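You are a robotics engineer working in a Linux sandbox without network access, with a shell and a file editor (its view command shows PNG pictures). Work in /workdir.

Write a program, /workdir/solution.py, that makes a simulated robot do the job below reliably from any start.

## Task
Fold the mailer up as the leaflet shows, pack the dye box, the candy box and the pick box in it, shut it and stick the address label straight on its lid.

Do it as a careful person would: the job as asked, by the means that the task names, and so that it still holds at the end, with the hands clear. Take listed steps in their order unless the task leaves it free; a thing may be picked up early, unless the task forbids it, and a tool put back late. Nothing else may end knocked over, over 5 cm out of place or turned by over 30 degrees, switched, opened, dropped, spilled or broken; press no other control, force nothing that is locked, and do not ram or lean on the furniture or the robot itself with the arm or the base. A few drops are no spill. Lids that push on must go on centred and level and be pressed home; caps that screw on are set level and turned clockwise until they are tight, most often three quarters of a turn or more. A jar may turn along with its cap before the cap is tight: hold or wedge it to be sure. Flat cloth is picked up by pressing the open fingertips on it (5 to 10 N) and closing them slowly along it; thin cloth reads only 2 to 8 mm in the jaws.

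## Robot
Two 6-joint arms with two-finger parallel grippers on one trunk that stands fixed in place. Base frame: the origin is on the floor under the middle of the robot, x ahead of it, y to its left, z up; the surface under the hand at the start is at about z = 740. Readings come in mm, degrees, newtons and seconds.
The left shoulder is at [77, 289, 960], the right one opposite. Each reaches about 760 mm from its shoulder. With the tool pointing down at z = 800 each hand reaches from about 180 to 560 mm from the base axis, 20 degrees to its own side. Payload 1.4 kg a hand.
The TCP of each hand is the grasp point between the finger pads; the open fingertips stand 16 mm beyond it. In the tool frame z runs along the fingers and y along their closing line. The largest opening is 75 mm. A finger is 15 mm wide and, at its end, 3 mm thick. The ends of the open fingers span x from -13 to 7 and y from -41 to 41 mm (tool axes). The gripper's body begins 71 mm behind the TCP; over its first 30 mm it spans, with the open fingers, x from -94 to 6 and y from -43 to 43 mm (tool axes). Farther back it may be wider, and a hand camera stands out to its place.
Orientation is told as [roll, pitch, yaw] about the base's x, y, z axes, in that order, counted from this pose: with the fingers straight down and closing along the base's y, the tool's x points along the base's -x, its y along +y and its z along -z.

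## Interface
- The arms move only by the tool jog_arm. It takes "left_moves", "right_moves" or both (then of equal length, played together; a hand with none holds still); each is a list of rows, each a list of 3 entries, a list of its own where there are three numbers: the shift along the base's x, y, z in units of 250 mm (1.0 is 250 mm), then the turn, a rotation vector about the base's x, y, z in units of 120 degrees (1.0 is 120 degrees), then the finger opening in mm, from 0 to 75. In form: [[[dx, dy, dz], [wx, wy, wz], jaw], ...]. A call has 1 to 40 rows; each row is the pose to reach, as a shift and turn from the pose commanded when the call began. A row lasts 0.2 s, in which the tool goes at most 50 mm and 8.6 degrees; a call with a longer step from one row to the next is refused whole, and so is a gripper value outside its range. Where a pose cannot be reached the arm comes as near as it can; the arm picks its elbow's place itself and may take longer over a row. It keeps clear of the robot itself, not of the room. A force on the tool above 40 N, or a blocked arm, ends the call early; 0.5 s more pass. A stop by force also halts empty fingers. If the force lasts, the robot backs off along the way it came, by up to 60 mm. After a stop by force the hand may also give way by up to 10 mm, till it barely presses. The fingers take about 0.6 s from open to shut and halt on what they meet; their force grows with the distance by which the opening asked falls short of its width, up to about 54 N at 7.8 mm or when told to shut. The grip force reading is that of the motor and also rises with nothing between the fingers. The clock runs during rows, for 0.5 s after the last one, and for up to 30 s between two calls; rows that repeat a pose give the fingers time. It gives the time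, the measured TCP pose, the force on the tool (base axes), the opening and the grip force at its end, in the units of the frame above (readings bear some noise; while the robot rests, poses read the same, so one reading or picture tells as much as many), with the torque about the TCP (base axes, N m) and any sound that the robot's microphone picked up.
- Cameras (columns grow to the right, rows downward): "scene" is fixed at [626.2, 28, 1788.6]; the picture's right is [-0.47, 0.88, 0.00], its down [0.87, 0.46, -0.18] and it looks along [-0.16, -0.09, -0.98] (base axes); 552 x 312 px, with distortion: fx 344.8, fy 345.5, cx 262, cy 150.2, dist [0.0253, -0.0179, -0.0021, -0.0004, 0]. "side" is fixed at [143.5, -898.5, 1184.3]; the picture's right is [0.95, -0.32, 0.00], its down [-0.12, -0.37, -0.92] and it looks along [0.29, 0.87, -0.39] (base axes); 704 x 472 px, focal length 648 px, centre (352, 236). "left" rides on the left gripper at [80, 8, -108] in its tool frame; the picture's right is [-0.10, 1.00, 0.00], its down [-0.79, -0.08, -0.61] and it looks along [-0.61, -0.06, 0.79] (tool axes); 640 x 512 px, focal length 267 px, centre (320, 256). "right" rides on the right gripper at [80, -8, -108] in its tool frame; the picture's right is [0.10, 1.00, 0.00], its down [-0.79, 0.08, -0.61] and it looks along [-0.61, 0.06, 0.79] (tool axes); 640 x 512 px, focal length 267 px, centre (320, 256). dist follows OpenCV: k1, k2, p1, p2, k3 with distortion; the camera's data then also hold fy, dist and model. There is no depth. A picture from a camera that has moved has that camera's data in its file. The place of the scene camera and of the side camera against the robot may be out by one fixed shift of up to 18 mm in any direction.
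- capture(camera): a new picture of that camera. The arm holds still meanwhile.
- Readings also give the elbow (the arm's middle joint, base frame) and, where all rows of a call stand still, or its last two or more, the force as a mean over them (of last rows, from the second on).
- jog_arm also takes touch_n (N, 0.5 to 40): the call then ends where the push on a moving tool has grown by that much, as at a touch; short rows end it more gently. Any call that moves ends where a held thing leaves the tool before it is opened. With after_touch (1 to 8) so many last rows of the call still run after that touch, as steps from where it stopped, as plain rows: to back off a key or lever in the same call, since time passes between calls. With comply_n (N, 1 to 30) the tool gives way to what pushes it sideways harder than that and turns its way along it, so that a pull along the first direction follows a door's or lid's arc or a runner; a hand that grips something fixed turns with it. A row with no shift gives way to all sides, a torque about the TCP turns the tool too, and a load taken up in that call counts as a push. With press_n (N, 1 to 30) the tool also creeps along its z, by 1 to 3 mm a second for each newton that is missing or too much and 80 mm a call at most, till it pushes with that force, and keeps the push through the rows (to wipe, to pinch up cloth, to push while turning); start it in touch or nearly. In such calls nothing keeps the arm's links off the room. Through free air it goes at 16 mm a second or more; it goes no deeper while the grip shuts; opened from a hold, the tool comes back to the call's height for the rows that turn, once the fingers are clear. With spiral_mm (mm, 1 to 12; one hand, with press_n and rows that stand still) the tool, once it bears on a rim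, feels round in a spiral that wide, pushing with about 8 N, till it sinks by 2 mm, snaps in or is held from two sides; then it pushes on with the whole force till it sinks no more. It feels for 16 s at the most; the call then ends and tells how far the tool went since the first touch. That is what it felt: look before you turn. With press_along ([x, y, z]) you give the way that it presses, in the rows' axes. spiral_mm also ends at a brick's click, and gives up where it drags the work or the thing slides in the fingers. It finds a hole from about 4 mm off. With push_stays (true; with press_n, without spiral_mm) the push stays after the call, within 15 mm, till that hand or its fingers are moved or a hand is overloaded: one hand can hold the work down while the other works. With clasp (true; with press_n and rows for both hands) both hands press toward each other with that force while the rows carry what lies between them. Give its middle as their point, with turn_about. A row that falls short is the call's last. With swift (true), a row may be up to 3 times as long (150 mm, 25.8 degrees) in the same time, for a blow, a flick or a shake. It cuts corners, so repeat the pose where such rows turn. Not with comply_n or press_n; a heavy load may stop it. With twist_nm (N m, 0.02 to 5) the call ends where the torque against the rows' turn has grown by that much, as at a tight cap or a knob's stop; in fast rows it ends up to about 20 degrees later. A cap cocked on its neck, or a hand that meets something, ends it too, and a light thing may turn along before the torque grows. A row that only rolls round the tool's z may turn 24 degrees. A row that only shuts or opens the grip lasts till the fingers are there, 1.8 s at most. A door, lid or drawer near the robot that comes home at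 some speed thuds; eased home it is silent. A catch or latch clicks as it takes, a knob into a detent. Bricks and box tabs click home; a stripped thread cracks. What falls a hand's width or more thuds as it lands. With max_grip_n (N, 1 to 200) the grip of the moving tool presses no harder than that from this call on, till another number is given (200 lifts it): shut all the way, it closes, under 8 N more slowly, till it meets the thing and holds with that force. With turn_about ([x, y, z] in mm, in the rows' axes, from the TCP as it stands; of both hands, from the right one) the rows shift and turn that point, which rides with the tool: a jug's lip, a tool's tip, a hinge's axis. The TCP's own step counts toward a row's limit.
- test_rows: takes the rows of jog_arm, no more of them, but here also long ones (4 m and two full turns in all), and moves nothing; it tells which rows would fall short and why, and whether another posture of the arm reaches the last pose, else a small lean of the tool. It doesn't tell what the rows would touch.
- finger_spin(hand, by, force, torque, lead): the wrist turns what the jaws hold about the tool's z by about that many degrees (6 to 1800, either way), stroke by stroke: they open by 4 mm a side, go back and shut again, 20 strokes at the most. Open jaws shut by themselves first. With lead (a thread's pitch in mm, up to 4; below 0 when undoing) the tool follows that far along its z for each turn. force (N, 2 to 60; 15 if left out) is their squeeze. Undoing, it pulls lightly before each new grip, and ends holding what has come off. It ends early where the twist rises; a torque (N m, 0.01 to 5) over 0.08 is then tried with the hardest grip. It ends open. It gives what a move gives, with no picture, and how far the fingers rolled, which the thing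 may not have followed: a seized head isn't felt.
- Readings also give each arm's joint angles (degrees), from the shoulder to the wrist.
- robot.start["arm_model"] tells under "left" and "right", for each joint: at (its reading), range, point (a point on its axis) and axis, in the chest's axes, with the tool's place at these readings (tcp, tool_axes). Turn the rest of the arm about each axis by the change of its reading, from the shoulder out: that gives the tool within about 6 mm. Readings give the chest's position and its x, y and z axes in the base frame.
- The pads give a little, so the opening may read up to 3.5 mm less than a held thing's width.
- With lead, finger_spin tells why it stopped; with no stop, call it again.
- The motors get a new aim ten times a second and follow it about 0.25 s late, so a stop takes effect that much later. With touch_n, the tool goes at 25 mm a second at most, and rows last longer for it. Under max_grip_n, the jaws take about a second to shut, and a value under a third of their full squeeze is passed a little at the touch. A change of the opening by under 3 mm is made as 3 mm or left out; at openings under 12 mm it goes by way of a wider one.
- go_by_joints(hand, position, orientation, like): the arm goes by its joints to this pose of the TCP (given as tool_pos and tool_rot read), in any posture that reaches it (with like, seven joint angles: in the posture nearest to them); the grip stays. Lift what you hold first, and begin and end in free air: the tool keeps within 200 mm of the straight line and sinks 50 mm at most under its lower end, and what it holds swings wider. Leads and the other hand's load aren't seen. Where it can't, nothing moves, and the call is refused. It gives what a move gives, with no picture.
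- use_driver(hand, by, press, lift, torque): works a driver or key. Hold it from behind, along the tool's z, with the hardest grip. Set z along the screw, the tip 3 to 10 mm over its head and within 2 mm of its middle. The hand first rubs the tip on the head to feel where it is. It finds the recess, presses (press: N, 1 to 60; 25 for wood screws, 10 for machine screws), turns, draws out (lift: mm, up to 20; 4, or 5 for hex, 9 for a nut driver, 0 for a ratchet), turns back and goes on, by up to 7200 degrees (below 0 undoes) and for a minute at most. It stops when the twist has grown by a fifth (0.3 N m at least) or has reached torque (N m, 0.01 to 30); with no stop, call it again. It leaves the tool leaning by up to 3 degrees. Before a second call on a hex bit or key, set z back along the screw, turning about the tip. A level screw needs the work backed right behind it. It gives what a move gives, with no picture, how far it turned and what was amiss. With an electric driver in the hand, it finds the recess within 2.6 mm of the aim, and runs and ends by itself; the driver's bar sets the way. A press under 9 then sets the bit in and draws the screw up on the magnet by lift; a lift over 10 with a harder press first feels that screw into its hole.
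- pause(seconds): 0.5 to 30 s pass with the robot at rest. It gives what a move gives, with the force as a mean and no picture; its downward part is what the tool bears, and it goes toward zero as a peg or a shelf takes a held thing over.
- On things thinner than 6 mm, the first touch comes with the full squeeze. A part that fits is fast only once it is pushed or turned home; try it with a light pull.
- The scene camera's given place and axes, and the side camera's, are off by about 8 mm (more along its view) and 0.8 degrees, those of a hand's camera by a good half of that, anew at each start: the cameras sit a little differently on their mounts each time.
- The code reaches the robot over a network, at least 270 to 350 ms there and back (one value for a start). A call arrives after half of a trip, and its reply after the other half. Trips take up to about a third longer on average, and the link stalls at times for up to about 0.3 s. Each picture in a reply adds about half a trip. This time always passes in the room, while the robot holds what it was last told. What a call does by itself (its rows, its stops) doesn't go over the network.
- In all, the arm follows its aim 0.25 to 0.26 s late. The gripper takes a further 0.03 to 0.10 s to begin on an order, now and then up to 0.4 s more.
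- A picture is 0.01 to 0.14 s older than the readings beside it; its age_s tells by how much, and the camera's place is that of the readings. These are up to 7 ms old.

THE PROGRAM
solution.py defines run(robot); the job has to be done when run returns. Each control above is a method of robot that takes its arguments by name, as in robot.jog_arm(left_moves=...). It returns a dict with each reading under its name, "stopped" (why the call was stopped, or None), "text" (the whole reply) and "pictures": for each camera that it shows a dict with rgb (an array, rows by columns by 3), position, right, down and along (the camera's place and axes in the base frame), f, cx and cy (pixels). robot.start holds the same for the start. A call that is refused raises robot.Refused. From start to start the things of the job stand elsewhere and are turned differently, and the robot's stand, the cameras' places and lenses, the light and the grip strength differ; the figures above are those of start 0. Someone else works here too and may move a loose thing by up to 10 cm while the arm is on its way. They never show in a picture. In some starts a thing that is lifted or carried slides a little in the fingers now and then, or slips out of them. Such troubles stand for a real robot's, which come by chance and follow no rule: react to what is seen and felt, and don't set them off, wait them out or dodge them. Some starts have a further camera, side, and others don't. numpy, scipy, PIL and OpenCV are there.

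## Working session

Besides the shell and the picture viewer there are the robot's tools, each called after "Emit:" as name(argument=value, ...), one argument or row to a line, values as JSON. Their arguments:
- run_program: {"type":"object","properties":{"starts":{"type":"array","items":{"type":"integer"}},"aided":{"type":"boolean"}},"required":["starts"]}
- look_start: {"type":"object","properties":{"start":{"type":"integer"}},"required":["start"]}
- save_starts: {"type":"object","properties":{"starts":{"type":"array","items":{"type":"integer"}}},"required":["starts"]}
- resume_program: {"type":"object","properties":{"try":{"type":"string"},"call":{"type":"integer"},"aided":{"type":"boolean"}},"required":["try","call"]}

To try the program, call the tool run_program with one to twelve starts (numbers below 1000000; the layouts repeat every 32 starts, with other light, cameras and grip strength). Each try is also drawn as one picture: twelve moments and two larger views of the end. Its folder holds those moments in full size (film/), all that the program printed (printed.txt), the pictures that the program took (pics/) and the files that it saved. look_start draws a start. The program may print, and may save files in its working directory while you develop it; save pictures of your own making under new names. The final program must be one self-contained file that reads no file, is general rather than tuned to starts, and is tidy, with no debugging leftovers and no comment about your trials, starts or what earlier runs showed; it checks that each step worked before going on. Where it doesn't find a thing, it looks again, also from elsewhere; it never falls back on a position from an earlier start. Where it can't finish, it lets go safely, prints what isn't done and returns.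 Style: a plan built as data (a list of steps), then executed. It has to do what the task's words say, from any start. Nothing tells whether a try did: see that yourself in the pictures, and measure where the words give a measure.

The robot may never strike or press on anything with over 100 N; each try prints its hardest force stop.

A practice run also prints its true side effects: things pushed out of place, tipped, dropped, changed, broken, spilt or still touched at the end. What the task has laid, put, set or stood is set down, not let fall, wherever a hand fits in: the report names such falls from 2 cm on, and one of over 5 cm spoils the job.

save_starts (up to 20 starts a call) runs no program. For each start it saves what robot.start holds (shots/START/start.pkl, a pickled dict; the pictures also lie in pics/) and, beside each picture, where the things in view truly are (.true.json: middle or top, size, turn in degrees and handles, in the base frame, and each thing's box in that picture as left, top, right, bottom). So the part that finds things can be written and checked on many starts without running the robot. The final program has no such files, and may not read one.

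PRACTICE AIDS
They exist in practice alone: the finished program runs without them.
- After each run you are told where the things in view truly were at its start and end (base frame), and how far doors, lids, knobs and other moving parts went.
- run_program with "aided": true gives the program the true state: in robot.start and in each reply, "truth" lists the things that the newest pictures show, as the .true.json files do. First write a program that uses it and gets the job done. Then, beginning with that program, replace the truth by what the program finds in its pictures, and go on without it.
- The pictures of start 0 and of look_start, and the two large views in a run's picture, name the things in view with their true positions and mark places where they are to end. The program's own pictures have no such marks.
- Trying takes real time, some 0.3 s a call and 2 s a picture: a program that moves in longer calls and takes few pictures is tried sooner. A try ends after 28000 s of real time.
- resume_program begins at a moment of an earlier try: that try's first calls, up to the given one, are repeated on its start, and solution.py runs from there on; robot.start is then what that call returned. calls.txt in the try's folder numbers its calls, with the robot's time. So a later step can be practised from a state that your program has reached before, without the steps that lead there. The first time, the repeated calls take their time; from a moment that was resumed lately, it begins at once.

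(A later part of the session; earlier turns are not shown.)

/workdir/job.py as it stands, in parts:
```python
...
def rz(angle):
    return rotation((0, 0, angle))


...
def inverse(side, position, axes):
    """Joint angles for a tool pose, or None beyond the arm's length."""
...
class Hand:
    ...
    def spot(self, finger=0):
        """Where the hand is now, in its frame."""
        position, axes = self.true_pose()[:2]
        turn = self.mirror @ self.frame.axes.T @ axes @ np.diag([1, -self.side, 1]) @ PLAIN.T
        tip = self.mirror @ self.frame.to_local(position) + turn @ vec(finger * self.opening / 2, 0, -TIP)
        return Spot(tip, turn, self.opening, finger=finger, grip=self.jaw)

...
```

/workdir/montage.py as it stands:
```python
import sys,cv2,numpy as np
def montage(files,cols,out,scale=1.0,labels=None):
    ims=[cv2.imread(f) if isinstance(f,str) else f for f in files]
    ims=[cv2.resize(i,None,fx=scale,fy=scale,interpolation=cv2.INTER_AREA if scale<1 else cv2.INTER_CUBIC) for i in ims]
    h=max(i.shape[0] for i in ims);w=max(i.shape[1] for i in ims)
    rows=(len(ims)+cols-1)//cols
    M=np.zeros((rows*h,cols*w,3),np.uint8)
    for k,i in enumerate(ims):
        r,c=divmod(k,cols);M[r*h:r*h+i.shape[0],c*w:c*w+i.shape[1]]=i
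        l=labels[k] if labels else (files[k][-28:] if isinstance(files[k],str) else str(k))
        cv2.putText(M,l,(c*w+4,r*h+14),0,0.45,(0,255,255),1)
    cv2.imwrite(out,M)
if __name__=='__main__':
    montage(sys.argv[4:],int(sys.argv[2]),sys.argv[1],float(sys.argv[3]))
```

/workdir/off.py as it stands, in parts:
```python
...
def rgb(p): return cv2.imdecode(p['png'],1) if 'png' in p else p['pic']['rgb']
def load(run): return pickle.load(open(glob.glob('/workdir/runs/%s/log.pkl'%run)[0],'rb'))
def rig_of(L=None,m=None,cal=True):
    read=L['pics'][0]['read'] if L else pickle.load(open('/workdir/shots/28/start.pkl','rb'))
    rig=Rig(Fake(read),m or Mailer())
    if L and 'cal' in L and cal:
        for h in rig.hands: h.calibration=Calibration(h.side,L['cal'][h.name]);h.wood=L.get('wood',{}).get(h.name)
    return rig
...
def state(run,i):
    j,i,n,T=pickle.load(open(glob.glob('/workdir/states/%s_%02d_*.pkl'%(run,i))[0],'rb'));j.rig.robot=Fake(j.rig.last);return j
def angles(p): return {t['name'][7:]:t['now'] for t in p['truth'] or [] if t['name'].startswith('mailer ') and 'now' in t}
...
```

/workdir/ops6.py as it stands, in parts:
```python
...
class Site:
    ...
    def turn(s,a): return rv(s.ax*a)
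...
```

```bash
cd /workdir; cat src/j_pack.py src/e_rig.py
```

```text
# ---------------------------------------------------------------- the boxes

PACKING_LEAN = 27      # this keeps the hand clear of the front wall and the wrist clear of the lid


def box_grip(name, lean, flip=0, offset=0):
    """The open fingers round a box, in the box's frame."""
    return Spot(rz(flip) @ (offset, 0, 3.5), rz(flip) @ ry(lean) @ rz(90), BOXES[name][1] + 20).raised()


def packing_grip(name, flip=0):
    return box_grip(name, PACKING_LEAN, flip, 4)


def box_demand(job, hand, name, grip, avoid, mailer=None):
    outline, card = dense([rectangle(*BOXES[name])], 30), (mailer or job.mailer).surface()
    standing = card[card[:, 2] > TABLE + 30]
    return Demand(job, done_by(hand, [grip, grip.shifted(z=70)]), outline, outline * 1.3, avoid, standing if len(standing) else None)


def others(job, name):
    return [box_outline(other, place) for other, place in job.boxes.items() if other != name]


def nearest_hand(job, place):
    return job.rig.left if place.y > 0 else job.rig.right


def look_for_box(job, hand, name):
    """Finds a box anew from close by, or else from farther up, or else anywhere on the table."""
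    last = job.boxes[name]
    for distance, radius in ((230, 130), (340, 260)):
        view = job.picture_of(hand, last, 0, distance)
        view.hide(job.mailer.polygons() if job.angle("back wall") > 45 else [], 2)
        place = find_box([view], name, Chart.around(last, radius, 2.5))
        if place:
            job.boxes[name] = place
            if place.distance(last) < 60:
                return
            return look_for_box(job, hand, name)
    rest(hand)
    job.boxes[name] = find_box(look_about(job, 300) + look_about(job, 550), name, table_chart(job)) or last
    raise Trouble(f"the {name} is not where it was")


def box_way(hand, grip, here, goal):
    """Places from here to a goal, turning the way round that the wrist allows, and the joints' least leeway on it."""
    short = wrap(goal.yaw - here.yaw)
    ways = [[Frame(*values) for values in np.linspace((here.x, here.y, here.yaw), (goal.x, goal.y, here.yaw + turn), 10)]
            for turn in (short, short - math.copysign(360, short))]
    return max(((way, min(2, *(hand.leeway([grip], place) for place in way))) for way in ways), key=lambda choice: choice[1])


def holds_box(hand, name):
    return abs(hand.opening - BOXES[name][1] + 1) < 5


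def take_box(job, hand, name, grip):
    """Grips a box, unless it has gone from its place meanwhile. Returns the hold, in the box's frame, or None."""
    hand.slip = place = job.boxes[name]
    with hand.working_in(place):
        hand.travel(grip.shifted(z=80), rest=1)
        view = job.rig.shoot(hand)
        top = [box_outline(name, place) + (0, 0, BOX_HEIGHT)]
        if max(view.cover(top, (sign - least) * view.open) for sign, least in ((box_colour(view, name), 0.12), (~bare(view), 0.45))) < 0:
            return None
        lowered = grip.shifted(*hand.miss(grip.shifted(z=22), 120))
        hand.go(lowered.shifted(z=4), speed=40, rest=1)
        if hand.force < 18:
            hand.go(lowered, speed=40, rest=1)
            hand.go(replace(lowered, grip=0), rest=6, max_grip_n=24)
            if holds_box(hand, name):
                return replace(grip, tip=hand.spot().tip, grip=0)
            hand.grip(grip.jaw, max_grip_n=200)
        hand.go(grip.shifted(z=80), speed=100)


def set_box_down(job, hand, name, hold, floor=0):
    """Lowers a box to its place in the hand's frame and lets go. Tells whether the fingers still had it there."""
    if holds_box(hand, name):
        miss = hand.miss(hold.shifted(z=floor + 10))
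        hand.go(hold.shifted(*miss).shifted(z=floor).pressing(2), speed=20, rest=1)
    came = holds_box(hand, name)
    job.boxes[name] = Frame(*hand.true_pose()[0][:2], hand.frame.yaw) if came else hand.slip
    hand.grip(BOXES[name][1] + 12, max_grip_n=200)
    hand.go(hold.opened(hand.jaw).shifted(z=floor / 2 + 40).backed(65), speed=100)
    return came


def held_box(hand, name, hold, slid=0, swung=0):
    """The corners of a box in the fingers, if it has slid along their pads and swung between them by so much."""
    (length, width), spot = BOXES[name], hand.spot()
    block = corners((-length / 2, length / 2), (-width / 2, width / 2), (0, BOX_HEIGHT)) - hold.tip + (slid, 0, -5)
    return hand.frame.to_base((((block @ ry(swung).T + (0, 0, 5)) @ hold.turn @ spot.turn.T) + spot.tip) @ hand.mirror)


def sits_well(view, hand, name, hold):
    """Whether a box is still in the fingers as it was taken, and by how much it has swung between them."""
    worth = np.where(box_colour(view, name), view.open, -view.open * bare(view))

    def score(values):
        points = held_box(hand, name, hold, *values)
        return view.cover([points[cv2.convexHull(view.project(points).astype(np.float32), returnPoints=False).ravel()]], worth)

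    (_, swung), top = climb(score, max(corners(range(-32, 33, 8), range(-75, 76, 15)), key=score), (4, 8))
    return max(map(score, corners(range(-6, 7, 3), (-8, 0, 8)))) > 0.8 * top, swung


def move_box(job, hand, name, grip, goal):
    """Picks a box up and sets it down elsewhere on the table. Tells whether it came along."""
    way, hold = box_way(hand, grip, job.boxes[name], goal)[0], take_box(job, hand, name, grip)
    if not hold:
        return False
    hand.follow([hand.command(hold.shifted(z=28), place) for place in way], speed=120)
    with hand.working_in(goal):
        return set_box_down(job, hand, name, hold)


def taking_demands(job, hand, name):
    """Grips by which a box may be picked up, each with what it asks."""
    near = job.table.clear_of(others(job, name))
    return [(grip, box_demand(job, hand, name, grip, near)) for lean in range(-40, 41, 10) for flip in (0, 180)
            for grip in [box_grip(name, lean, flip)]]


def drag_box(job, hand, name, from_behind):
    """Draws a box that the hand cannot take to a handier place, with the fingertips pressed on its top or set behind it."""
    here, outline = job.boxes[name], dense([rectangle(*BOXES[name])], 30)
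    demands = [demand for _, demand in taking_demands(job, hand, name)]
    near, card = job.table.clear_of(others(job, name)), job.table.clear_of(job.mailer.polygons())

    def cost(goal):
        swept = np.vstack([place.to_base(outline) for place in straight_way(here, goal)])
        tight = np.maximum(0, (12 - near(swept).min(), 12 - job.table.room(swept).min(), -job.table.inset(swept).min(), -card(swept).min() / 2))
        return min(demand.cost(goal) for demand in demands) + 10 * tight.sum() + goal.distance(here) / 5

    goal = min((Frame(here.x + x, here.y + y, here.yaw) for x, y in corners(range(-135, 136, 30), range(-135, 136, 30))), key=cost)
    frame = facing(hand, here)
    way = frame.to_local(goal.origin) @ hand.mirror / goal.distance(here)
    rim = goal.distance(here) / np.abs(2 * here.to_local(goal.origin)[:2] / BOXES[name]).max()
    shift, behind = way * (goal.distance(here) + 14 * from_behind), vec(0, 0, 7) - way * (rim + 14)

    def effort(spot):
        work = done_by(hand, [spot, spot.shifted(*shift), spot.shifted(z=40)])
        return Demand(job, work, outline, outline, near).cost(frame) + 6 * (3 - np.trace(spot.turn)) - 30 * (spot.tip[2] < BOX_HEIGHT)

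    spot = min((Spot(tip, rx(lean) @ rz(yaw), 20 * (yaw == 0)).raised() for tip in [(0, 0, BOX_HEIGHT + 1), behind][:1 + from_behind]
                for yaw in (0, 45, -45, 90, -90) for lean in range(-30, 41 + abs(yaw) // 6, 5)), key=effort)
    with hand.working_in(frame):
        hand.travel(spot.shifted(z=70))
        hand.go(spot.shifted(z=14), rest=1)
        if spot.tip[2] > BOX_HEIGHT:
            spot = spot.pressing(7).shifted(z=hand.settle(spot.pressing(7)))
        hand.go(spot, spot.shifted(*shift), speed=40, rest=1)
        hand.go(spot.pressing(0).shifted(*shift).shifted(z=70), speed=80)
    job.boxes[name] = goal


def packing_demands(job, hand, name):
    """What each of the two grips asks by which a box can go straight into the mailer."""
    near = job.table.clear_of(others(job, name))
    mailer = job.mailer if job.angle("back wall") > 45 else job.folded
    return {flip: box_demand(job, hand, name, packing_grip(name, flip), near, mailer) for flip in (0, 180)}


def best_parking(job, hand, name, area):
    """A grip on a box and a place for it outside an area, from where it can be packed; None if it cannot be taken."""
    here, near, outside = job.boxes[name], job.table.clear_of(others(job, name)), job.table.clear_of(area)
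    takes = sorted(((demand.cost(here) + 20 * (1 - grip.turn[2, 2]), grip, demand) for grip, demand in taking_demands(job, hand, name)
                    if demand.allows(here)), key=lambda take: take[0])
    if not takes:
        return None
    packing, outline, options = packing_demands(job, hand, name), dense([rectangle(*BOXES[name])], 30), []
    for x, y in corners(np.arange(job.table.front + 35, 700, 15), hand.side * np.arange(60, 520, 15)):
        rooms = job.table.room(np.linspace((here.x, here.y), (x, y), 12))
        crossing = rooms.min()
        for place in [Frame(x, y, yaw) for yaw in range(0, 180, 30) if crossing > min(25, rooms[0] - 3) and outside(vec((x, y))) > 15]:
            points = place.to_base(outline)
            spare = min(outside(points).min() + 10, near(points).min() - 8, job.table.room(points).min(), job.table.inset(points).min())
            if spare > 5:
                cost = min(demand.cost(place) for demand in packing.values()) + max(0, math.hypot(x - 60, abs(y) - 300) - 520) ** 2 / 150
                options.append((cost + max(0, 30 - spare) ** 2 / 8 + max(0, 60 - crossing) ** 2 / 20 + place.distance(here) / 40, place))
    if not options:
        raise Trouble(f"there is no room for the {name}")
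    choices = [(cost + taking + demand.cost(turned), grip, turned) for cost, place in sorted(options, key=lambda option: option[0])[:80]
               for taking, grip, demand in takes[:8] for turned in (place, Frame(place.x, place.y, place.yaw + 180))]
    return min(sorted(choices, key=lambda choice: choice[0])[:100],
               key=lambda choice: choice[0] - 10 * box_way(hand, choice[1], here, choice[2])[1])[1:]


def park_box(job, name, area):
    """Sees to it that a box lies outside an area and ready to be packed. Returns the hand for it and whether it was moved."""
    hand, outside, parked = nearest_hand(job, job.boxes[name]), job.table.clear_of(area), False
    rest(hand.other)
    for attempt in range(8):
        look_for_box(job, hand, name)
        place = job.boxes[name]
        ready = max(demand.margins(place).min() for demand in packing_demands(job, hand, name).values()) > 1.5
        if parked or ready and outside(dense([box_outline(name, place)])).min() > 0:
            return hand, parked
        choice = best_parking(job, hand, name, area)
        if choice:
            parked = move_box(job, hand, name, *choice)
        else:
            drag_box(job, hand, name, attempt % 2)
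    raise Trouble(f"the {name} cannot be set aside")


def plan_places(job, spots):
    """Chooses the place for packing. Returns polygons that cover the mailer and the low hands at all places on the way there."""
    free, rig = job.table.clear_of([]), job.rig
    stages = [(spots, {}), (front_wall_work(rig.right), {}), (ear_work(job), {"front wall": 90}),
              (roll_work(rig.left), rolled(rig.right)), (closing_work(job), rolled(rig.left))]
    area, mailer = [], job.mailer
    for work, angles in stages:
        demand = mailer_demand(job, work, mailer.changed(**angles), free)
        place = best_station(job, demand, mailer)
        for each in [mailer] + (route(job, place) if work is spots else straight_way(mailer, place)):
            mailer = mailer.changed((each.x, each.y, each.yaw), **angles)
            area += mailer.polygons()
        area += [place.to_base(rectangle(24, 24) + point) for point in demand.low]
    job.folded = mailer
    return area


def park_boxes(job, area):
    def distance(name):
        place = job.boxes[name]
        return math.hypot(place.x - 60, abs(place.y) - 300)

    for name in sorted(job.boxes, key=distance):
        park_box(job, name, area)
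    for hand in job.rig.hands:
        rest(hand)


def put_in_mailer(job, hand, name):
    """Sets a box down in the mailer, on those already there, or back if it slips. Tells whether it came to the mailer."""
    demands, here = packing_demands(job, hand, name), job.boxes[name]
    flip = min(demands, key=lambda each: demands[each].cost(here))
    hold = take_box(job, hand, name, packing_grip(name, flip))
    if not hold:
        return False
    with hand.working_in(here):
        hand.go(hold.shifted(z=100), speed=80)
    for _ in range(2):
        expected = job.mailer.place()
        with hand.working_in(Frame(*expected.to_base((0, -2, 0))[:2], expected.yaw + 90 * hand.side - flip)):
            if holds_box(hand, name):
                hand.travel(hold.shifted(z=55).backed(65), 150, rest=1)
            if not holds_box(hand, name):
                job.boxes[name] = hand.slip
                return False
            view = job.rig.shoot(hand)
            fast, swung = sits_well(view, hand, name, hold)
            view.hide([held_box(hand, name, hold)], 8)
            if not fast:
                break
            if not job.recognise([view], {}, 0.45) or job.mailer.distance(expected) < 12:
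                hand.go(hold.shifted(z=85), speed=80)
                return set_box_down(job, hand, name, hold, 2 * HALF + BOX_HEIGHT * len(job.packed))
    with hand.working_in(here):
        hand.travel(hold.shifted(z=100), 150)
        hand.go(hold.shifted(u=np.clip(swung, -30, 30), z=50), speed=80)
        set_box_down(job, hand, name, hold)
    return False


def look_into_mailer(job, hand, name):
    """How many square mm of a box's colour show within the mailer, and how many stick out over its front wall."""
    view, chart = job.picture(hand, INTO), Chart.around(job.mailer, 180, 2.0)
    colour = ndimage.binary_opening(chart.lay(view, box_colour(view, name) * view.open, LID_HINGE[2]) > 0.5, np.ones((2, 2)))
    return [4 * int((colour & (chart.draw([job.mailer.to_base(area)]) > 0)).sum())
            for area in (rectangle(190, 116), rectangle(150, 36, shift=-81))]


def push_box_in(hand):
    """Pushes a box that has come to lie on the front wall back, so that it slides into the mailer."""
    spots = [Spot((0, v, z), rx(PACKING_LEAN), 16) for v, z in ((-120, 120), (-120, 77), (-46, 77), (-38, 62), (-46, 120))]
    hand.travel(spots[0])
    hand.go(*spots[1:], speed=40)


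def pack_box(job, name):
    hand, near, placed = nearest_hand(job, job.boxes[name]), job.mailer.distance(job.boxes[name]) < 200, False
    for _ in range(8):
        rest(hand.other)
        job.look(hand, BEFORE)
        inside, over = look_into_mailer(job, hand, name) if near else (0, 0)
        if over > 150:
            push_box_in(hand)
        elif placed or inside > 400:
            job.packed.append(name)
            del job.boxes[name]
            return
        elif not bring_mailer(job):
            rest(hand)
            hand, parked = park_box(job, name, [job.mailer.to_base(rectangle(300, 170))])
            if parked:
                job.look(hand, BEFORE)
            near, placed = True, put_in_mailer(job, hand, name)
    raise Trouble(f"the {name} does not get into the mailer")


def packing_work(job):
    return [(hand, Spot((0, -8, height), rx(PACKING_LEAN), 60)) for hand in job.rig.hands for height in (20, 100)]


# ---------------------------------------------------------------- the robot and its cameras

REST = Spot((340, 0, 200))                  # in HOME
HOME = Frame(330, 0)
CAMERA = vec(0, -80, 124)                   # from the fingertips of an unturned hand
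SIGHT = vec(0, 0.24, -0.97)                 # through the middle of what the gripper leaves open


def arm_solids(hand):
    """The hand and its arm as convex sets of points."""
    position, axes, joints = hand.true_pose()
    ball = np.vstack([np.eye(3), -np.eye(3), corners((-1, 1), (-1, 1), (-1, 1)) / math.sqrt(3)])
    links = [np.vstack([joints[i] + ball * radius, joints[i + 1] + ball * radius]) for i, radius in ((1, 65), (2, 55), (3, 50))]
    return [part @ axes.T + position for part in gripper_parts(hand.opening)], links


def find_fingertips(views):
    """The pixels of the two open fingertips: the dark wedges that stay the same in all of a hand's pictures."""
    brightest = np.max([view.rgb[190:270, 200:440, 0] for view in views], axis=0).astype(np.float32)
    fine = cv2.resize(brightest, None, fx=4, fy=4, interpolation=cv2.INTER_CUBIC)
    dark = fine < (np.percentile(fine, 3) + np.median(fine[:40])) / 2
    tips = []
    for first in (0, 480):
        blobs, _ = ndimage.label(dark[:, first:first + 480])
        rows, columns = np.nonzero(blobs == np.bincount(blobs[-1], minlength=2)[1:].argmax() + 1)
        if len(rows) < 2000 or rows.min() == 0:
            return None
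        tips.append((first + columns[rows < rows.min() + 6].mean(), rows.min()))
    return (vec(*tips) - 1.5) / 4 + (200, 190)


def looking_at(target, turn, distance):
    """The spot from which the hand's camera has the target in plain view."""
    return Spot(vec(*target) - turn @ (SIGHT * distance + CAMERA), turn)


class Rig:
    """The robot: its two hands, its latest readings and its cameras."""

    def __init__(self, robot, mailer):
        self.robot, self.last, self.mailer, self.clutter = robot, robot.start, mailer, np.zeros((0, 3))
        self.left, self.right = self.hands = Hand(self, "left", mailer), Hand(self, "right", mailer)

    def obstacles(self, hand):
        """Points on what a hand may run into: the mailer, the other hand, what stands on the table and the robot's foot."""
        gripper, links = arm_solids(hand.other)
        return np.vstack([self.mailer.surface(), *gripper, dense(gripper[-3:], 40), links[-1], self.clutter, FOOT])

    def call(self, control, **arguments):
        try:
            reply = getattr(self.robot, control)(**arguments)
        except self.robot.Refused as refusal:
            raise Trouble(f"{control} was refused: {refusal}") from refusal
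        self.last = reply if "left_tool_pos" in reply else self.last
        return reply

    def shoot(self, hand=None):
        """A picture from a hand's camera or the scene camera, with the robot itself left out."""
        name = hand.name if hand else "scene"
        view = View(self.call("capture", camera=name)["pictures"][name])
        if hand:
            view.side, view.wood, view.angles, view.given = hand.side, hand.wood, hand.angles(), copy.copy(view)
            view.position, view.axes = hand.calibration.camera_pose(view)
        for each in self.hands:
            gripper, links = arm_solids(each)
            if each is hand:
                view.hide(gripper[:-1], 14)
            else:
                view.hide(gripper + links, 10)
        return view

    def calibrate(self, views, blank):
        """Finds how the arms truly stand, and the blank's place, from the hands' pictures of the flat blank."""
        shots = {1: [], -1: []}
        for view in views:
            fitted, information, count = align(view, blank)
            if count > 90:
                covariance = 1.6 * np.linalg.inv(information + 1e-4 * np.eye(6)) + np.diag([0.6] * 3 + [0.08] * 3) ** 2
                shots[view.side].append((view, fitted, np.linalg.cholesky(np.linalg.inv(covariance)).T))
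        if min(map(len, shots.values())) < 4:
            raise Trouble("the hands' cameras do not see enough of the blank")
        tips = {side: find_fingertips([view for view in views if view.side == side]) for side in shots}

        def misfit(values):
            errors, turn = [], rz(values[38])
            for side, own in zip(shots, values[:36].reshape(2, 18)):
                arm = Calibration(side, Calibration.USUAL + own * Calibration.SPREAD)
                if tips[side] is not None:
                    errors.append((arm.fingertip_pixels(shots[side][0][0]) - tips[side]).ravel() / 0.6)
                for view, fitted, weight in shots[side]:
                    position, axes = arm.camera_pose(view)
                    position = blank.origin + turn.T @ (position - blank.origin - vec(*values[36:38], 0))
                    errors.append(weight @ np.r_[position - fitted.position, rotation_vector(turn.T @ axes @ fitted.axes.T)])
            return np.concatenate(errors)

        values, prior = np.zeros(39), np.diag([1.0] * 36 + [0.0] * 3)
        for scale in (100, 6, 2, 2):
            errors = misfit(values)
            slopes = np.array([(misfit(values + step) - errors) / 0.01 for step in np.eye(39) * 0.01]).T
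            weighted = slopes.T / np.sqrt(1 + (errors / scale) ** 2)
            values -= np.linalg.solve(weighted @ slopes + prior, weighted @ errors + prior @ values)
        for hand, own in zip(self.hands, values[:36].reshape(2, 18)):
            hand.calibration = Calibration(hand.side, Calibration.USUAL + own * Calibration.SPREAD)
            for view in views:
                if view.side == hand.side:
                    view.position, view.axes = hand.calibration.camera_pose(view)
        blank.put(Frame(blank.x + values[36], blank.y + values[37], blank.yaw + values[38]))
```

View /workdir/runs/141_start130/film.png

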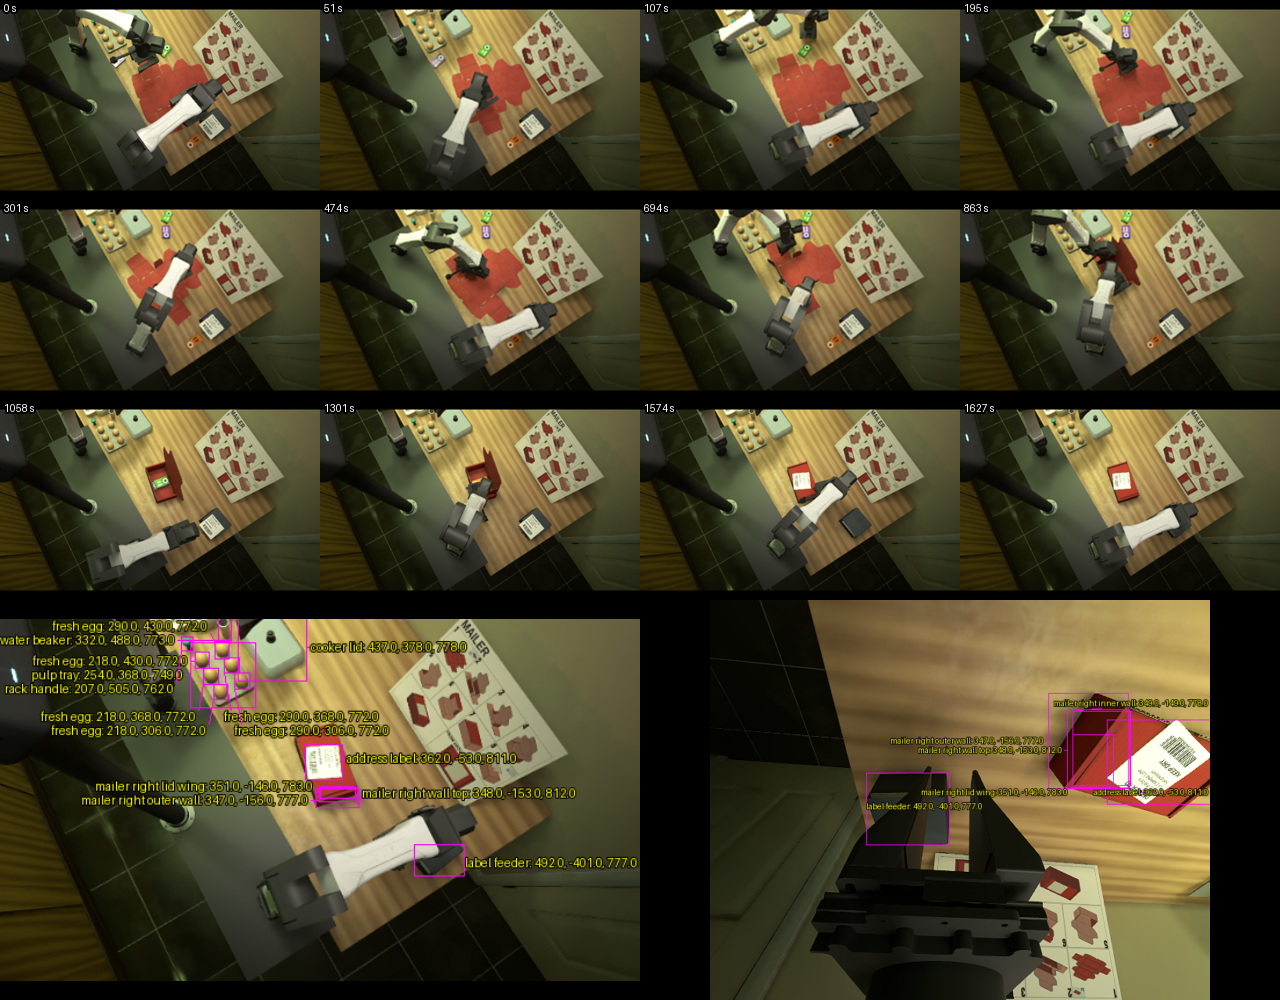

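```bash
cd /workdir; grep -n -E "^(505|621|639) " runs/141_start130/calls.txt | cut -c1-600; sed -n '505p' runs/141_start130/calls.txt | cut -c1-400; cat > /tmp/a.py <<'EOF'
import sys; sys.path.insert(0,'/workdir')
from off import *
def ori(run,a,b,frame=None):
    L=load(run);rig=rig_of(L);ms=L['moves']
    for k,m in enumerate(ms):
        if a<=m['n']<=b:
            rig.last=m['read'];h=rig.right;h.frame=frame;h.aim=ms[k+1]['aim']['right'];sp=h.spot()
            aimang=inverse(-1,*h.aim)
            e=Rotation.from_matrix(sp.turn@rz(-90)).as_euler('xyz',degrees=True)
            print(m['n'],[w for w in m['where'] if w.split(':')[0] not in('go','follow','send','call')][-1],'tip',sp.tip.round(1),'xyz',e.round(1),'q',h.angles().round(0),'aim-q',None if aimang is None else (aimang-h.angles()).round(1))
for run in ['141_start130','141_start134']:
    j=state(run,24);L=load(run)
    n0=int(glob.glob('states/%s_23_*'%run)[0].split('_')[-2]);print(run,j.label,j.rig.right.calibration.values.round(1))
    ori(run,n0+3,n0+11,j.label)
    j=state(run,25);ori(run,n0+15,n0+27,j.mailer)
j=state('141_start130',18);ori('141_start130',503,506,j.mailer)
L=load('141_start130');print([(i,p['n'],p['cam']) for i,p in enumerate(L['pics']) if p['n']>724])
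EOF
python3 /tmp/a.py
```

```text
505:505 1057.3 s jog_arm
621:621 1272.0 s capture
639:639 1302.3 s jog_arm
505 1057.3 s jog_arm
141_start130 Frame(x=np.float64(468.0), y=np.float64(-404.29826805035134), yaw=np.float64(-83.5)) [ 5.5  2.5 -1.4 -0.1 -0.8 -0.2 -0.3 -0.5  0.2 -1.7 -0.8 -1.5 -4.7  6.9  2.  -0.2 -0.   0.1]
727 travel:412 tip [ 35.8 -66.9 145.2] xyz [38.6  1.8 -3.1] q [ -27.   -4.  140.   13.   71. -113.] aim-q [-0.  -0.4  0.2 -0.9 -1.2 -2.2]
728 take_label:2463 tip [ 32.9 -58.2  68.7] xyz [39.4  0.7 -0.5] q [ -26.   12.  147.  -12.   70. -115.] aim-q [-0.2  0.1  0.3 -1.1 -0.2 -0.8]
729 take_label:2464 tip [ 33.1 -20.8  70.7] xyz [40.1 -0.2  0.6] q [ -23.   17.  141.  -12.   72. -113.] aim-q [-0.1  0.   0.1 -0.2  0.2  0.6]
730 take_label:2465 tip [ 34.9 -11.3 103.3] xyz [40.2 -0.2  0.6] q [ -22.   12.  136.   -3.   72. -112.] aim-q [ 0.3 -0.1  0.2 -0.1  0.5  0.9]
731 take_label:2466 tip [ 32.4 -27.8  88.4] xyz [39.6  0.6 -0.1] q [ -23.   12.  140.   -6.   72. -112.] aim-q [-0.2 -0.1  0.4 -0.8  0.1 -0.5]
732 peel:2440 tip [ 25.4 -27.2  98. ] xyz [ 40.3 -18.4  -0. ] q [ -14.   11.  149.  -22.   91. -116.] aim-q [ 0.2  0.3  0.1 -0.7  1.4  0.1]
733 peel:2441 tip [ 13.9 -27.2 126.1] xyz [ 40.3 -20.1   0.2] q [ -11.    4.  148.  -15.   94. -115.] aim-q [ 0.1 -0.3 -0.3  0.9  0.2  0.2]
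734 peel:2443 tip [ 14.4 -47.1 180.3] xyz [40.2 -0.6 -0.1] q [ -21.   -8.  136.   17.   74. -111.] aim-q [ 0.1 -0.1  0.1  0.4 -0.4  0.3]
739 travel:412 tip [ 29.9 -32.3 180.4] xyz [57.2  0.4  1. ] q [ 67.  15. 118.  33. 146. -17.] aim-q [ 0.2  0.2 -0.2  1.5  1.2  1.6]
740 stick_label:2479 tip [ 34.5 -32.9 137.3] xyz [57.4 -0.4  0.3] q [ 67.  21. 122.  25. 147. -16.] aim-q [ 0.1  0.4 -0.1 -0.3  0.6  0.6]
741 stick_label:2480 tip [ 35.4 -30.4  98.2] xyz [59.9 -0.6 -0.2] q [ 67.  28. 125.  15. 150. -15.] aim-q [-0.1  0.5  0.1 -0.6 -2.   0.3]
742 stick_label:2481 tip [ 35.6 -28.4  94.5] xyz [61.3 -0.4 -0.4] q [ 67.  29. 125.  13. 151. -15.] aim-q [-0.1  0.6 -0.   0.2 -4.6  0.9]
743 travel:412 tip [ 35.6 -28.3  94.4] xyz [61.3 -0.3 -0.5] q [ 67.  30. 125.  13. 151. -15.] aim-q [-0.1  0.5  0.   0.1 -4.6  0.8]
744 held_down:1646 tip [ 35.6 -28.2  94.4] xyz [61.3 -0.3 -0.5] q [ 67.  30. 125.  13. 151. -15.] aim-q [-0.   0.5  0.   0.2 -4.6  0.8]
745 settle:471 tip [ 35.6 -28.3  94.2] xyz [61.2 -0.3 -0.5] q [ 67.  30. 125.  13. 151. -15.] aim-q [-0.   0.5  0.   0.1 -4.5  0.8]
746 settle:471 tip [ 35.6 -28.3  94.1] xyz [61.2 -0.3 -0.4] q [ 67.  29. 125.  12. 151. -15.] aim-q [-0.   0.6 -0.1  0.4 -4.4  1. ]
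747 settle:471 tip [ 35.5 -28.3  94.1] xyz [61.2 -0.3 -0.4] q [ 67.  29. 125.  13. 151. -15.] aim-q [-0.   0.6 -0.1  0.3 -4.4  1. ]
748 settle:471 tip [ 35.5 -28.3  94.1] xyz [61.2 -0.3 -0.5] q [ 67.  30. 125.  13. 151. -15.] aim-q [-0.   0.5  0.1  0.1 -4.5  0.8]
749 stick_label:2483 tip [ 33.9 -31.5  86.3] xyz [58.3  0.   0.1] q [ 67.  29. 125.  13. 148. -15.] aim-q [ 0.1  0.2 -0.2  0.6 -0.3  0.6]
750 stick_label:2484 tip [ 34.4 -57.7  93.3] xyz [57.6 -0.4  0.1] q [ 72.  29. 123.  23. 148.  -7.] aim-q [ 0.1 -0.2  0.  -0.   0.4  0.3]
751 stick_label:2485 tip [ 66.6 -77.7 118.8] xyz [57.4  0.   0.6] q [ 75.  19. 129.  30. 148.  -2.] aim-q [ 0.1 -0.2 -0.3  1.5  0.6  1.2]
141_start134 Frame(x=np.float64(566.0), y=np.float64(-319.99516851309625), yaw=np.float64(-87.0)) [ 8.8  1.6 -2.2 -0.6 -0.4 -0.1 -0.1 -0.4  0.4  3.9 -0.9 -2.2 -0.2  1.6 10.2 -0.1  0.   0.2]
610 travel:412 tip [ 37.5 -71.8 151.9] xyz [67.9  1.3 -1.8] q [ -5.  13. 154. -60.  84. -89.] aim-q [-0.1 -0.  -0.  -2.  -1.4 -1.6]
611 take_label:2463 tip [ 34.5 -64.3  77.2] xyz [69.2  0.4 -0.2] q [ -5.  40. 152. -86.  83. -90.] aim-q [ 0.1 -0.2 -0.1 -0.5 -0.  -0.3]
612 take_label:2464 tip [ 33.4 -26.8  85.2] xyz [70.7 -0.   0.3] q [ -4.  41. 144. -80.  84. -90.] aim-q [ 0.1  0.3 -0.3  0.7  0.3  0. ]
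613 take_label:2465 tip [ 33.7 -26.7 100.3] xyz [70.2  0.1  0.2] q [ -4.  36. 145. -75.  84. -90.] aim-q [ 0.1 -0.4 -0.1  0.6  0.3 -0. ]
614 take_label:2466 tip [ 33.6 -33.6  81.9] xyz [69.8  0.   0.2] q [ -4.  40. 145. -80.  84. -90.] aim-q [ 0.   0.4 -0.  -0.5  0.2  0.1]
615 peel:2440 tip [ 31.  -34.1  87.3] xyz [ 70.  -16.7  -0.6] q [  -0.   44.  145.  -84.   94. -104.] aim-q [ 0.2  0.   0.1 -0.4  0.8 -3.2]
616 peel:2441 tip [ 15.4 -33.  119.6] xyz [ 70.3 -19.9   0.1] q [   3.   36.  147.  -79.   97. -106.] aim-q [-0.1 -0.2  0.   0.6  0.2 -0. ]
617 peel:2443 tip [ 12.1 -52.8 173.6] xyz [70.4 -0.7 -0.1] q [  0.  12. 151. -58.  88. -89.] aim-q [-0.2 -0.   0.   0.4 -0.5  0.5]
622 travel:412 tip [ 27.3 -31.6 181.5] xyz [58.   0.6  1.4] q [ 62.   6. 130.   9. 143. -33.] aim-q [-0.1 -0.1 -0.2  2.3  0.8  1.7]
623 stick_label:2479 tip [ 33.9 -34.1 137.1] xyz [57.7 -0.2  0.5] q [ 62.  12. 134.   1. 144. -31.] aim-q [-0.1  0.4 -0.1 -0.2  0.4  0.3]
624 stick_label:2480 tip [ 34.2 -34.2  89.5] xyz [57.6 -0.4  0.4] q [ 62.  22. 137. -11. 144. -31.] aim-q [-0.1  0.2 -0.1 -0.5  0.4  0.2]
625 stick_label:2481 tip [ 35.1 -34.7  81.4] xyz [57.1 -0.6  0.2] q [ 62.  23. 137. -12. 143. -31.] aim-q [-0.   0.3  0.2 -1.2 -0.4  0.1]
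626 travel:412 tip [ 35.1 -34.7  81.3] xyz [57.1 -0.6  0.2] q [ 62.  23. 137. -12. 143. -31.] aim-q [-0.   0.3  0.2 -1.2 -0.4  0.1]
627 held_down:1646 tip [ 35.1 -34.8  81.1] xyz [57.1 -0.6  0.2] q [ 62.  24. 137. -12. 143. -31.] aim-q [-0.1  0.2  0.2 -1.2 -0.4  0.1]
628 settle:471 tip [ 34.5 -35.5  79.7] xyz [56.7 -0.4  0.3] q [ 62.  24. 137. -12. 143. -30.] aim-q [-0.1  0.2  0.2 -1.2  0.1 -0.1]
629 settle:471 tip [ 34.6 -35.4  79.5] xyz [56.7 -0.3  0.3] q [ 62.  24. 137. -12. 143. -30.] aim-q [-0.   0.2  0.2 -1.   0.1 -0.1]
630 settle:471 tip [ 34.6 -35.5  79.4] xyz [56.7 -0.3  0.3] q [ 62.  24. 137. -12. 143. -30.] aim-q [-0.1  0.2  0.1 -1.   0.1 -0.1]
631 settle:471 tip [ 34.6 -35.5  79.3] xyz [56.7 -0.3  0.3] q [ 62.  24. 137. -12. 143. -30.] aim-q [-0.1  0.2  0.1 -1.   0.1 -0.1]
632 stick_label:2483 tip [ 34.3 -34.5  82.2] xyz [57.5 -0.1 -0. ] q [ 62.  24. 137. -12. 144. -30.] aim-q [-0.1 -0.3  0.1 -0.5  0.3 -0.6]
633 stick_label:2484 tip [ 32.4 -58.   91.8] xyz [57.5 -0.1  0.3] q [ 67.  21. 136.  -4. 145. -24.] aim-q [ 0.1 -0.5  0.2  0.3  0.6  0.2]
634 stick_label:2485 tip [ 65.8 -78.  119.4] xyz [57.6  0.2  0.2] q [ 69.   9. 143.   4. 146. -20.] aim-q [-0.  -0.7  0.4  0.5  0.5  0.1]
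503 take_box:1977 tip [369.6  64.9   4.7] xyz [ -0.1  26.5 -71.3] q [-29.  21. 139.  -1.  76. -30.] aim-q [ 0.1  0.2 -0.1 -0.6 -0.2 -0.1]
504 put_in_mailer:2151 tip [371.3  67.3 104.8] xyz [  0.6  27.4 -71. ] q [-29.   3. 131.  24.  76. -30.] aim-q [ 0.  -0.1 -0.1  0.8 -0.3 -0.1]
505 travel:412 tip [299.4 -17.4 117.4] xyz [ -0.   27.5 -85.9] q [-11. -23. 149.  28.  90.  -1.] aim-q [0. 0. 0. 0. 0. 0.]
[(125, 726, 'right'), (126, 735, 'right'), (127, 737, 'left'), (128, 756, 'right'), (129, 758, 'right'), (130, 759, 'scene'), (131, 770, 'right'), (132, 772, 'right'), (133, 773, 'scene'), (134, 784, 'right'), (135, 786, 'right'), (136, 787, 'scene'), (137, 797, 'scene'), (138, 798, 'side')]
```

```bash
cd /workdir; cat > /tmp/a.py <<'EOF'
import sys; sys.path.insert(0,'/workdir')
from off import *
ims=[];names=[]
for run in ['141_start130','141_start134','141_start129']:
    L=load(run);n0=int(glob.glob('states/%s_23_*'%run)[0].split('_')[-2])
    idx=[i for i,p in enumerate(L['pics']) if p['n']>n0]
    for i in (idx[0],idx[1],idx[4]):
        ims.append(rgb(L['pics'][i])[...,::-1].copy());names.append('%s %d'%(run[-3:],i))
        t=[t for t in L['pics'][i]['truth'] or [] if t['name']=='address label']
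        print(run,i,t and (t[0]['centre'],t[0]['yaw']))
montage(ims,3,'v/a.png',.7,names)
for s in range(128,140):
    run='141_start%d'%s;L=load(run);rig=rig_of(L);j=state(run,24);n0=int(glob.glob('states/%s_23_*'%run)[0].split('_')[-2]);out=''
    for m in L['moves']:
        w=[w for w in m['where'] if w.split(':')[0] not in('go','follow','send','call')][-1]
        rig.last=m['read'];h=rig.right
        if w=='take_label:2466':
            h.frame=j.label;sp=h.spot();out+=' lean %.0f'%Rotation.from_matrix(sp.turn@rz(-90)).as_euler('xyz',degrees=True)[0]
        if w=='stick_label:2481':
            h.frame=state(run,25).mailer;out+=' z %.0f'%h.spot().tip[2]
    print(s,'%.0f,%.0f,%.0f'%(j.label.x,j.label.y,j.label.yaw),out)
EOF
python3 /tmp/a.py
```

```text
141_start130 125 ([457.0, -404.0, 815.0], -84.0)
141_start130 126 ([426.0, -391.0, 893.0], -85.0)
141_start130 129 ([362.0, -53.0, 811.0], -116.0)
141_start134 105 ([575.0, -322.0, 815.0], -87.0)
141_start134 106 ([539.0, -301.0, 921.0], -82.0)
141_start134 109 ([394.0, -75.0, 811.0], -97.0)
141_start129 107 ([430.0, -359.0, 815.0], -115.0)
141_start129 108 ([411.0, -330.0, 890.0], -112.0)
141_start129 111 ([384.0, -36.0, 811.0], -91.0)
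128 566,-365,-102  lean 70 z 91
129 420,-360,-116  lean 65 z 81
130 468,-404,-84  lean 40 z 94
131 544,-270,-117  lean 75 z 82
132 518,-383,-92  lean 64 z 82
133 598,-414,-88  lean 74 z 83
134 566,-320,-87  lean 70 z 81
135 570,-398,-84  lean 75 z 81
136 544,-350,-112  lean 70 z 82
137 608,-429,-100  lean 75 z 82
138 592,-322,-117  lean 75 z 81
139 574,-402,-78  lean 75 z 82
```

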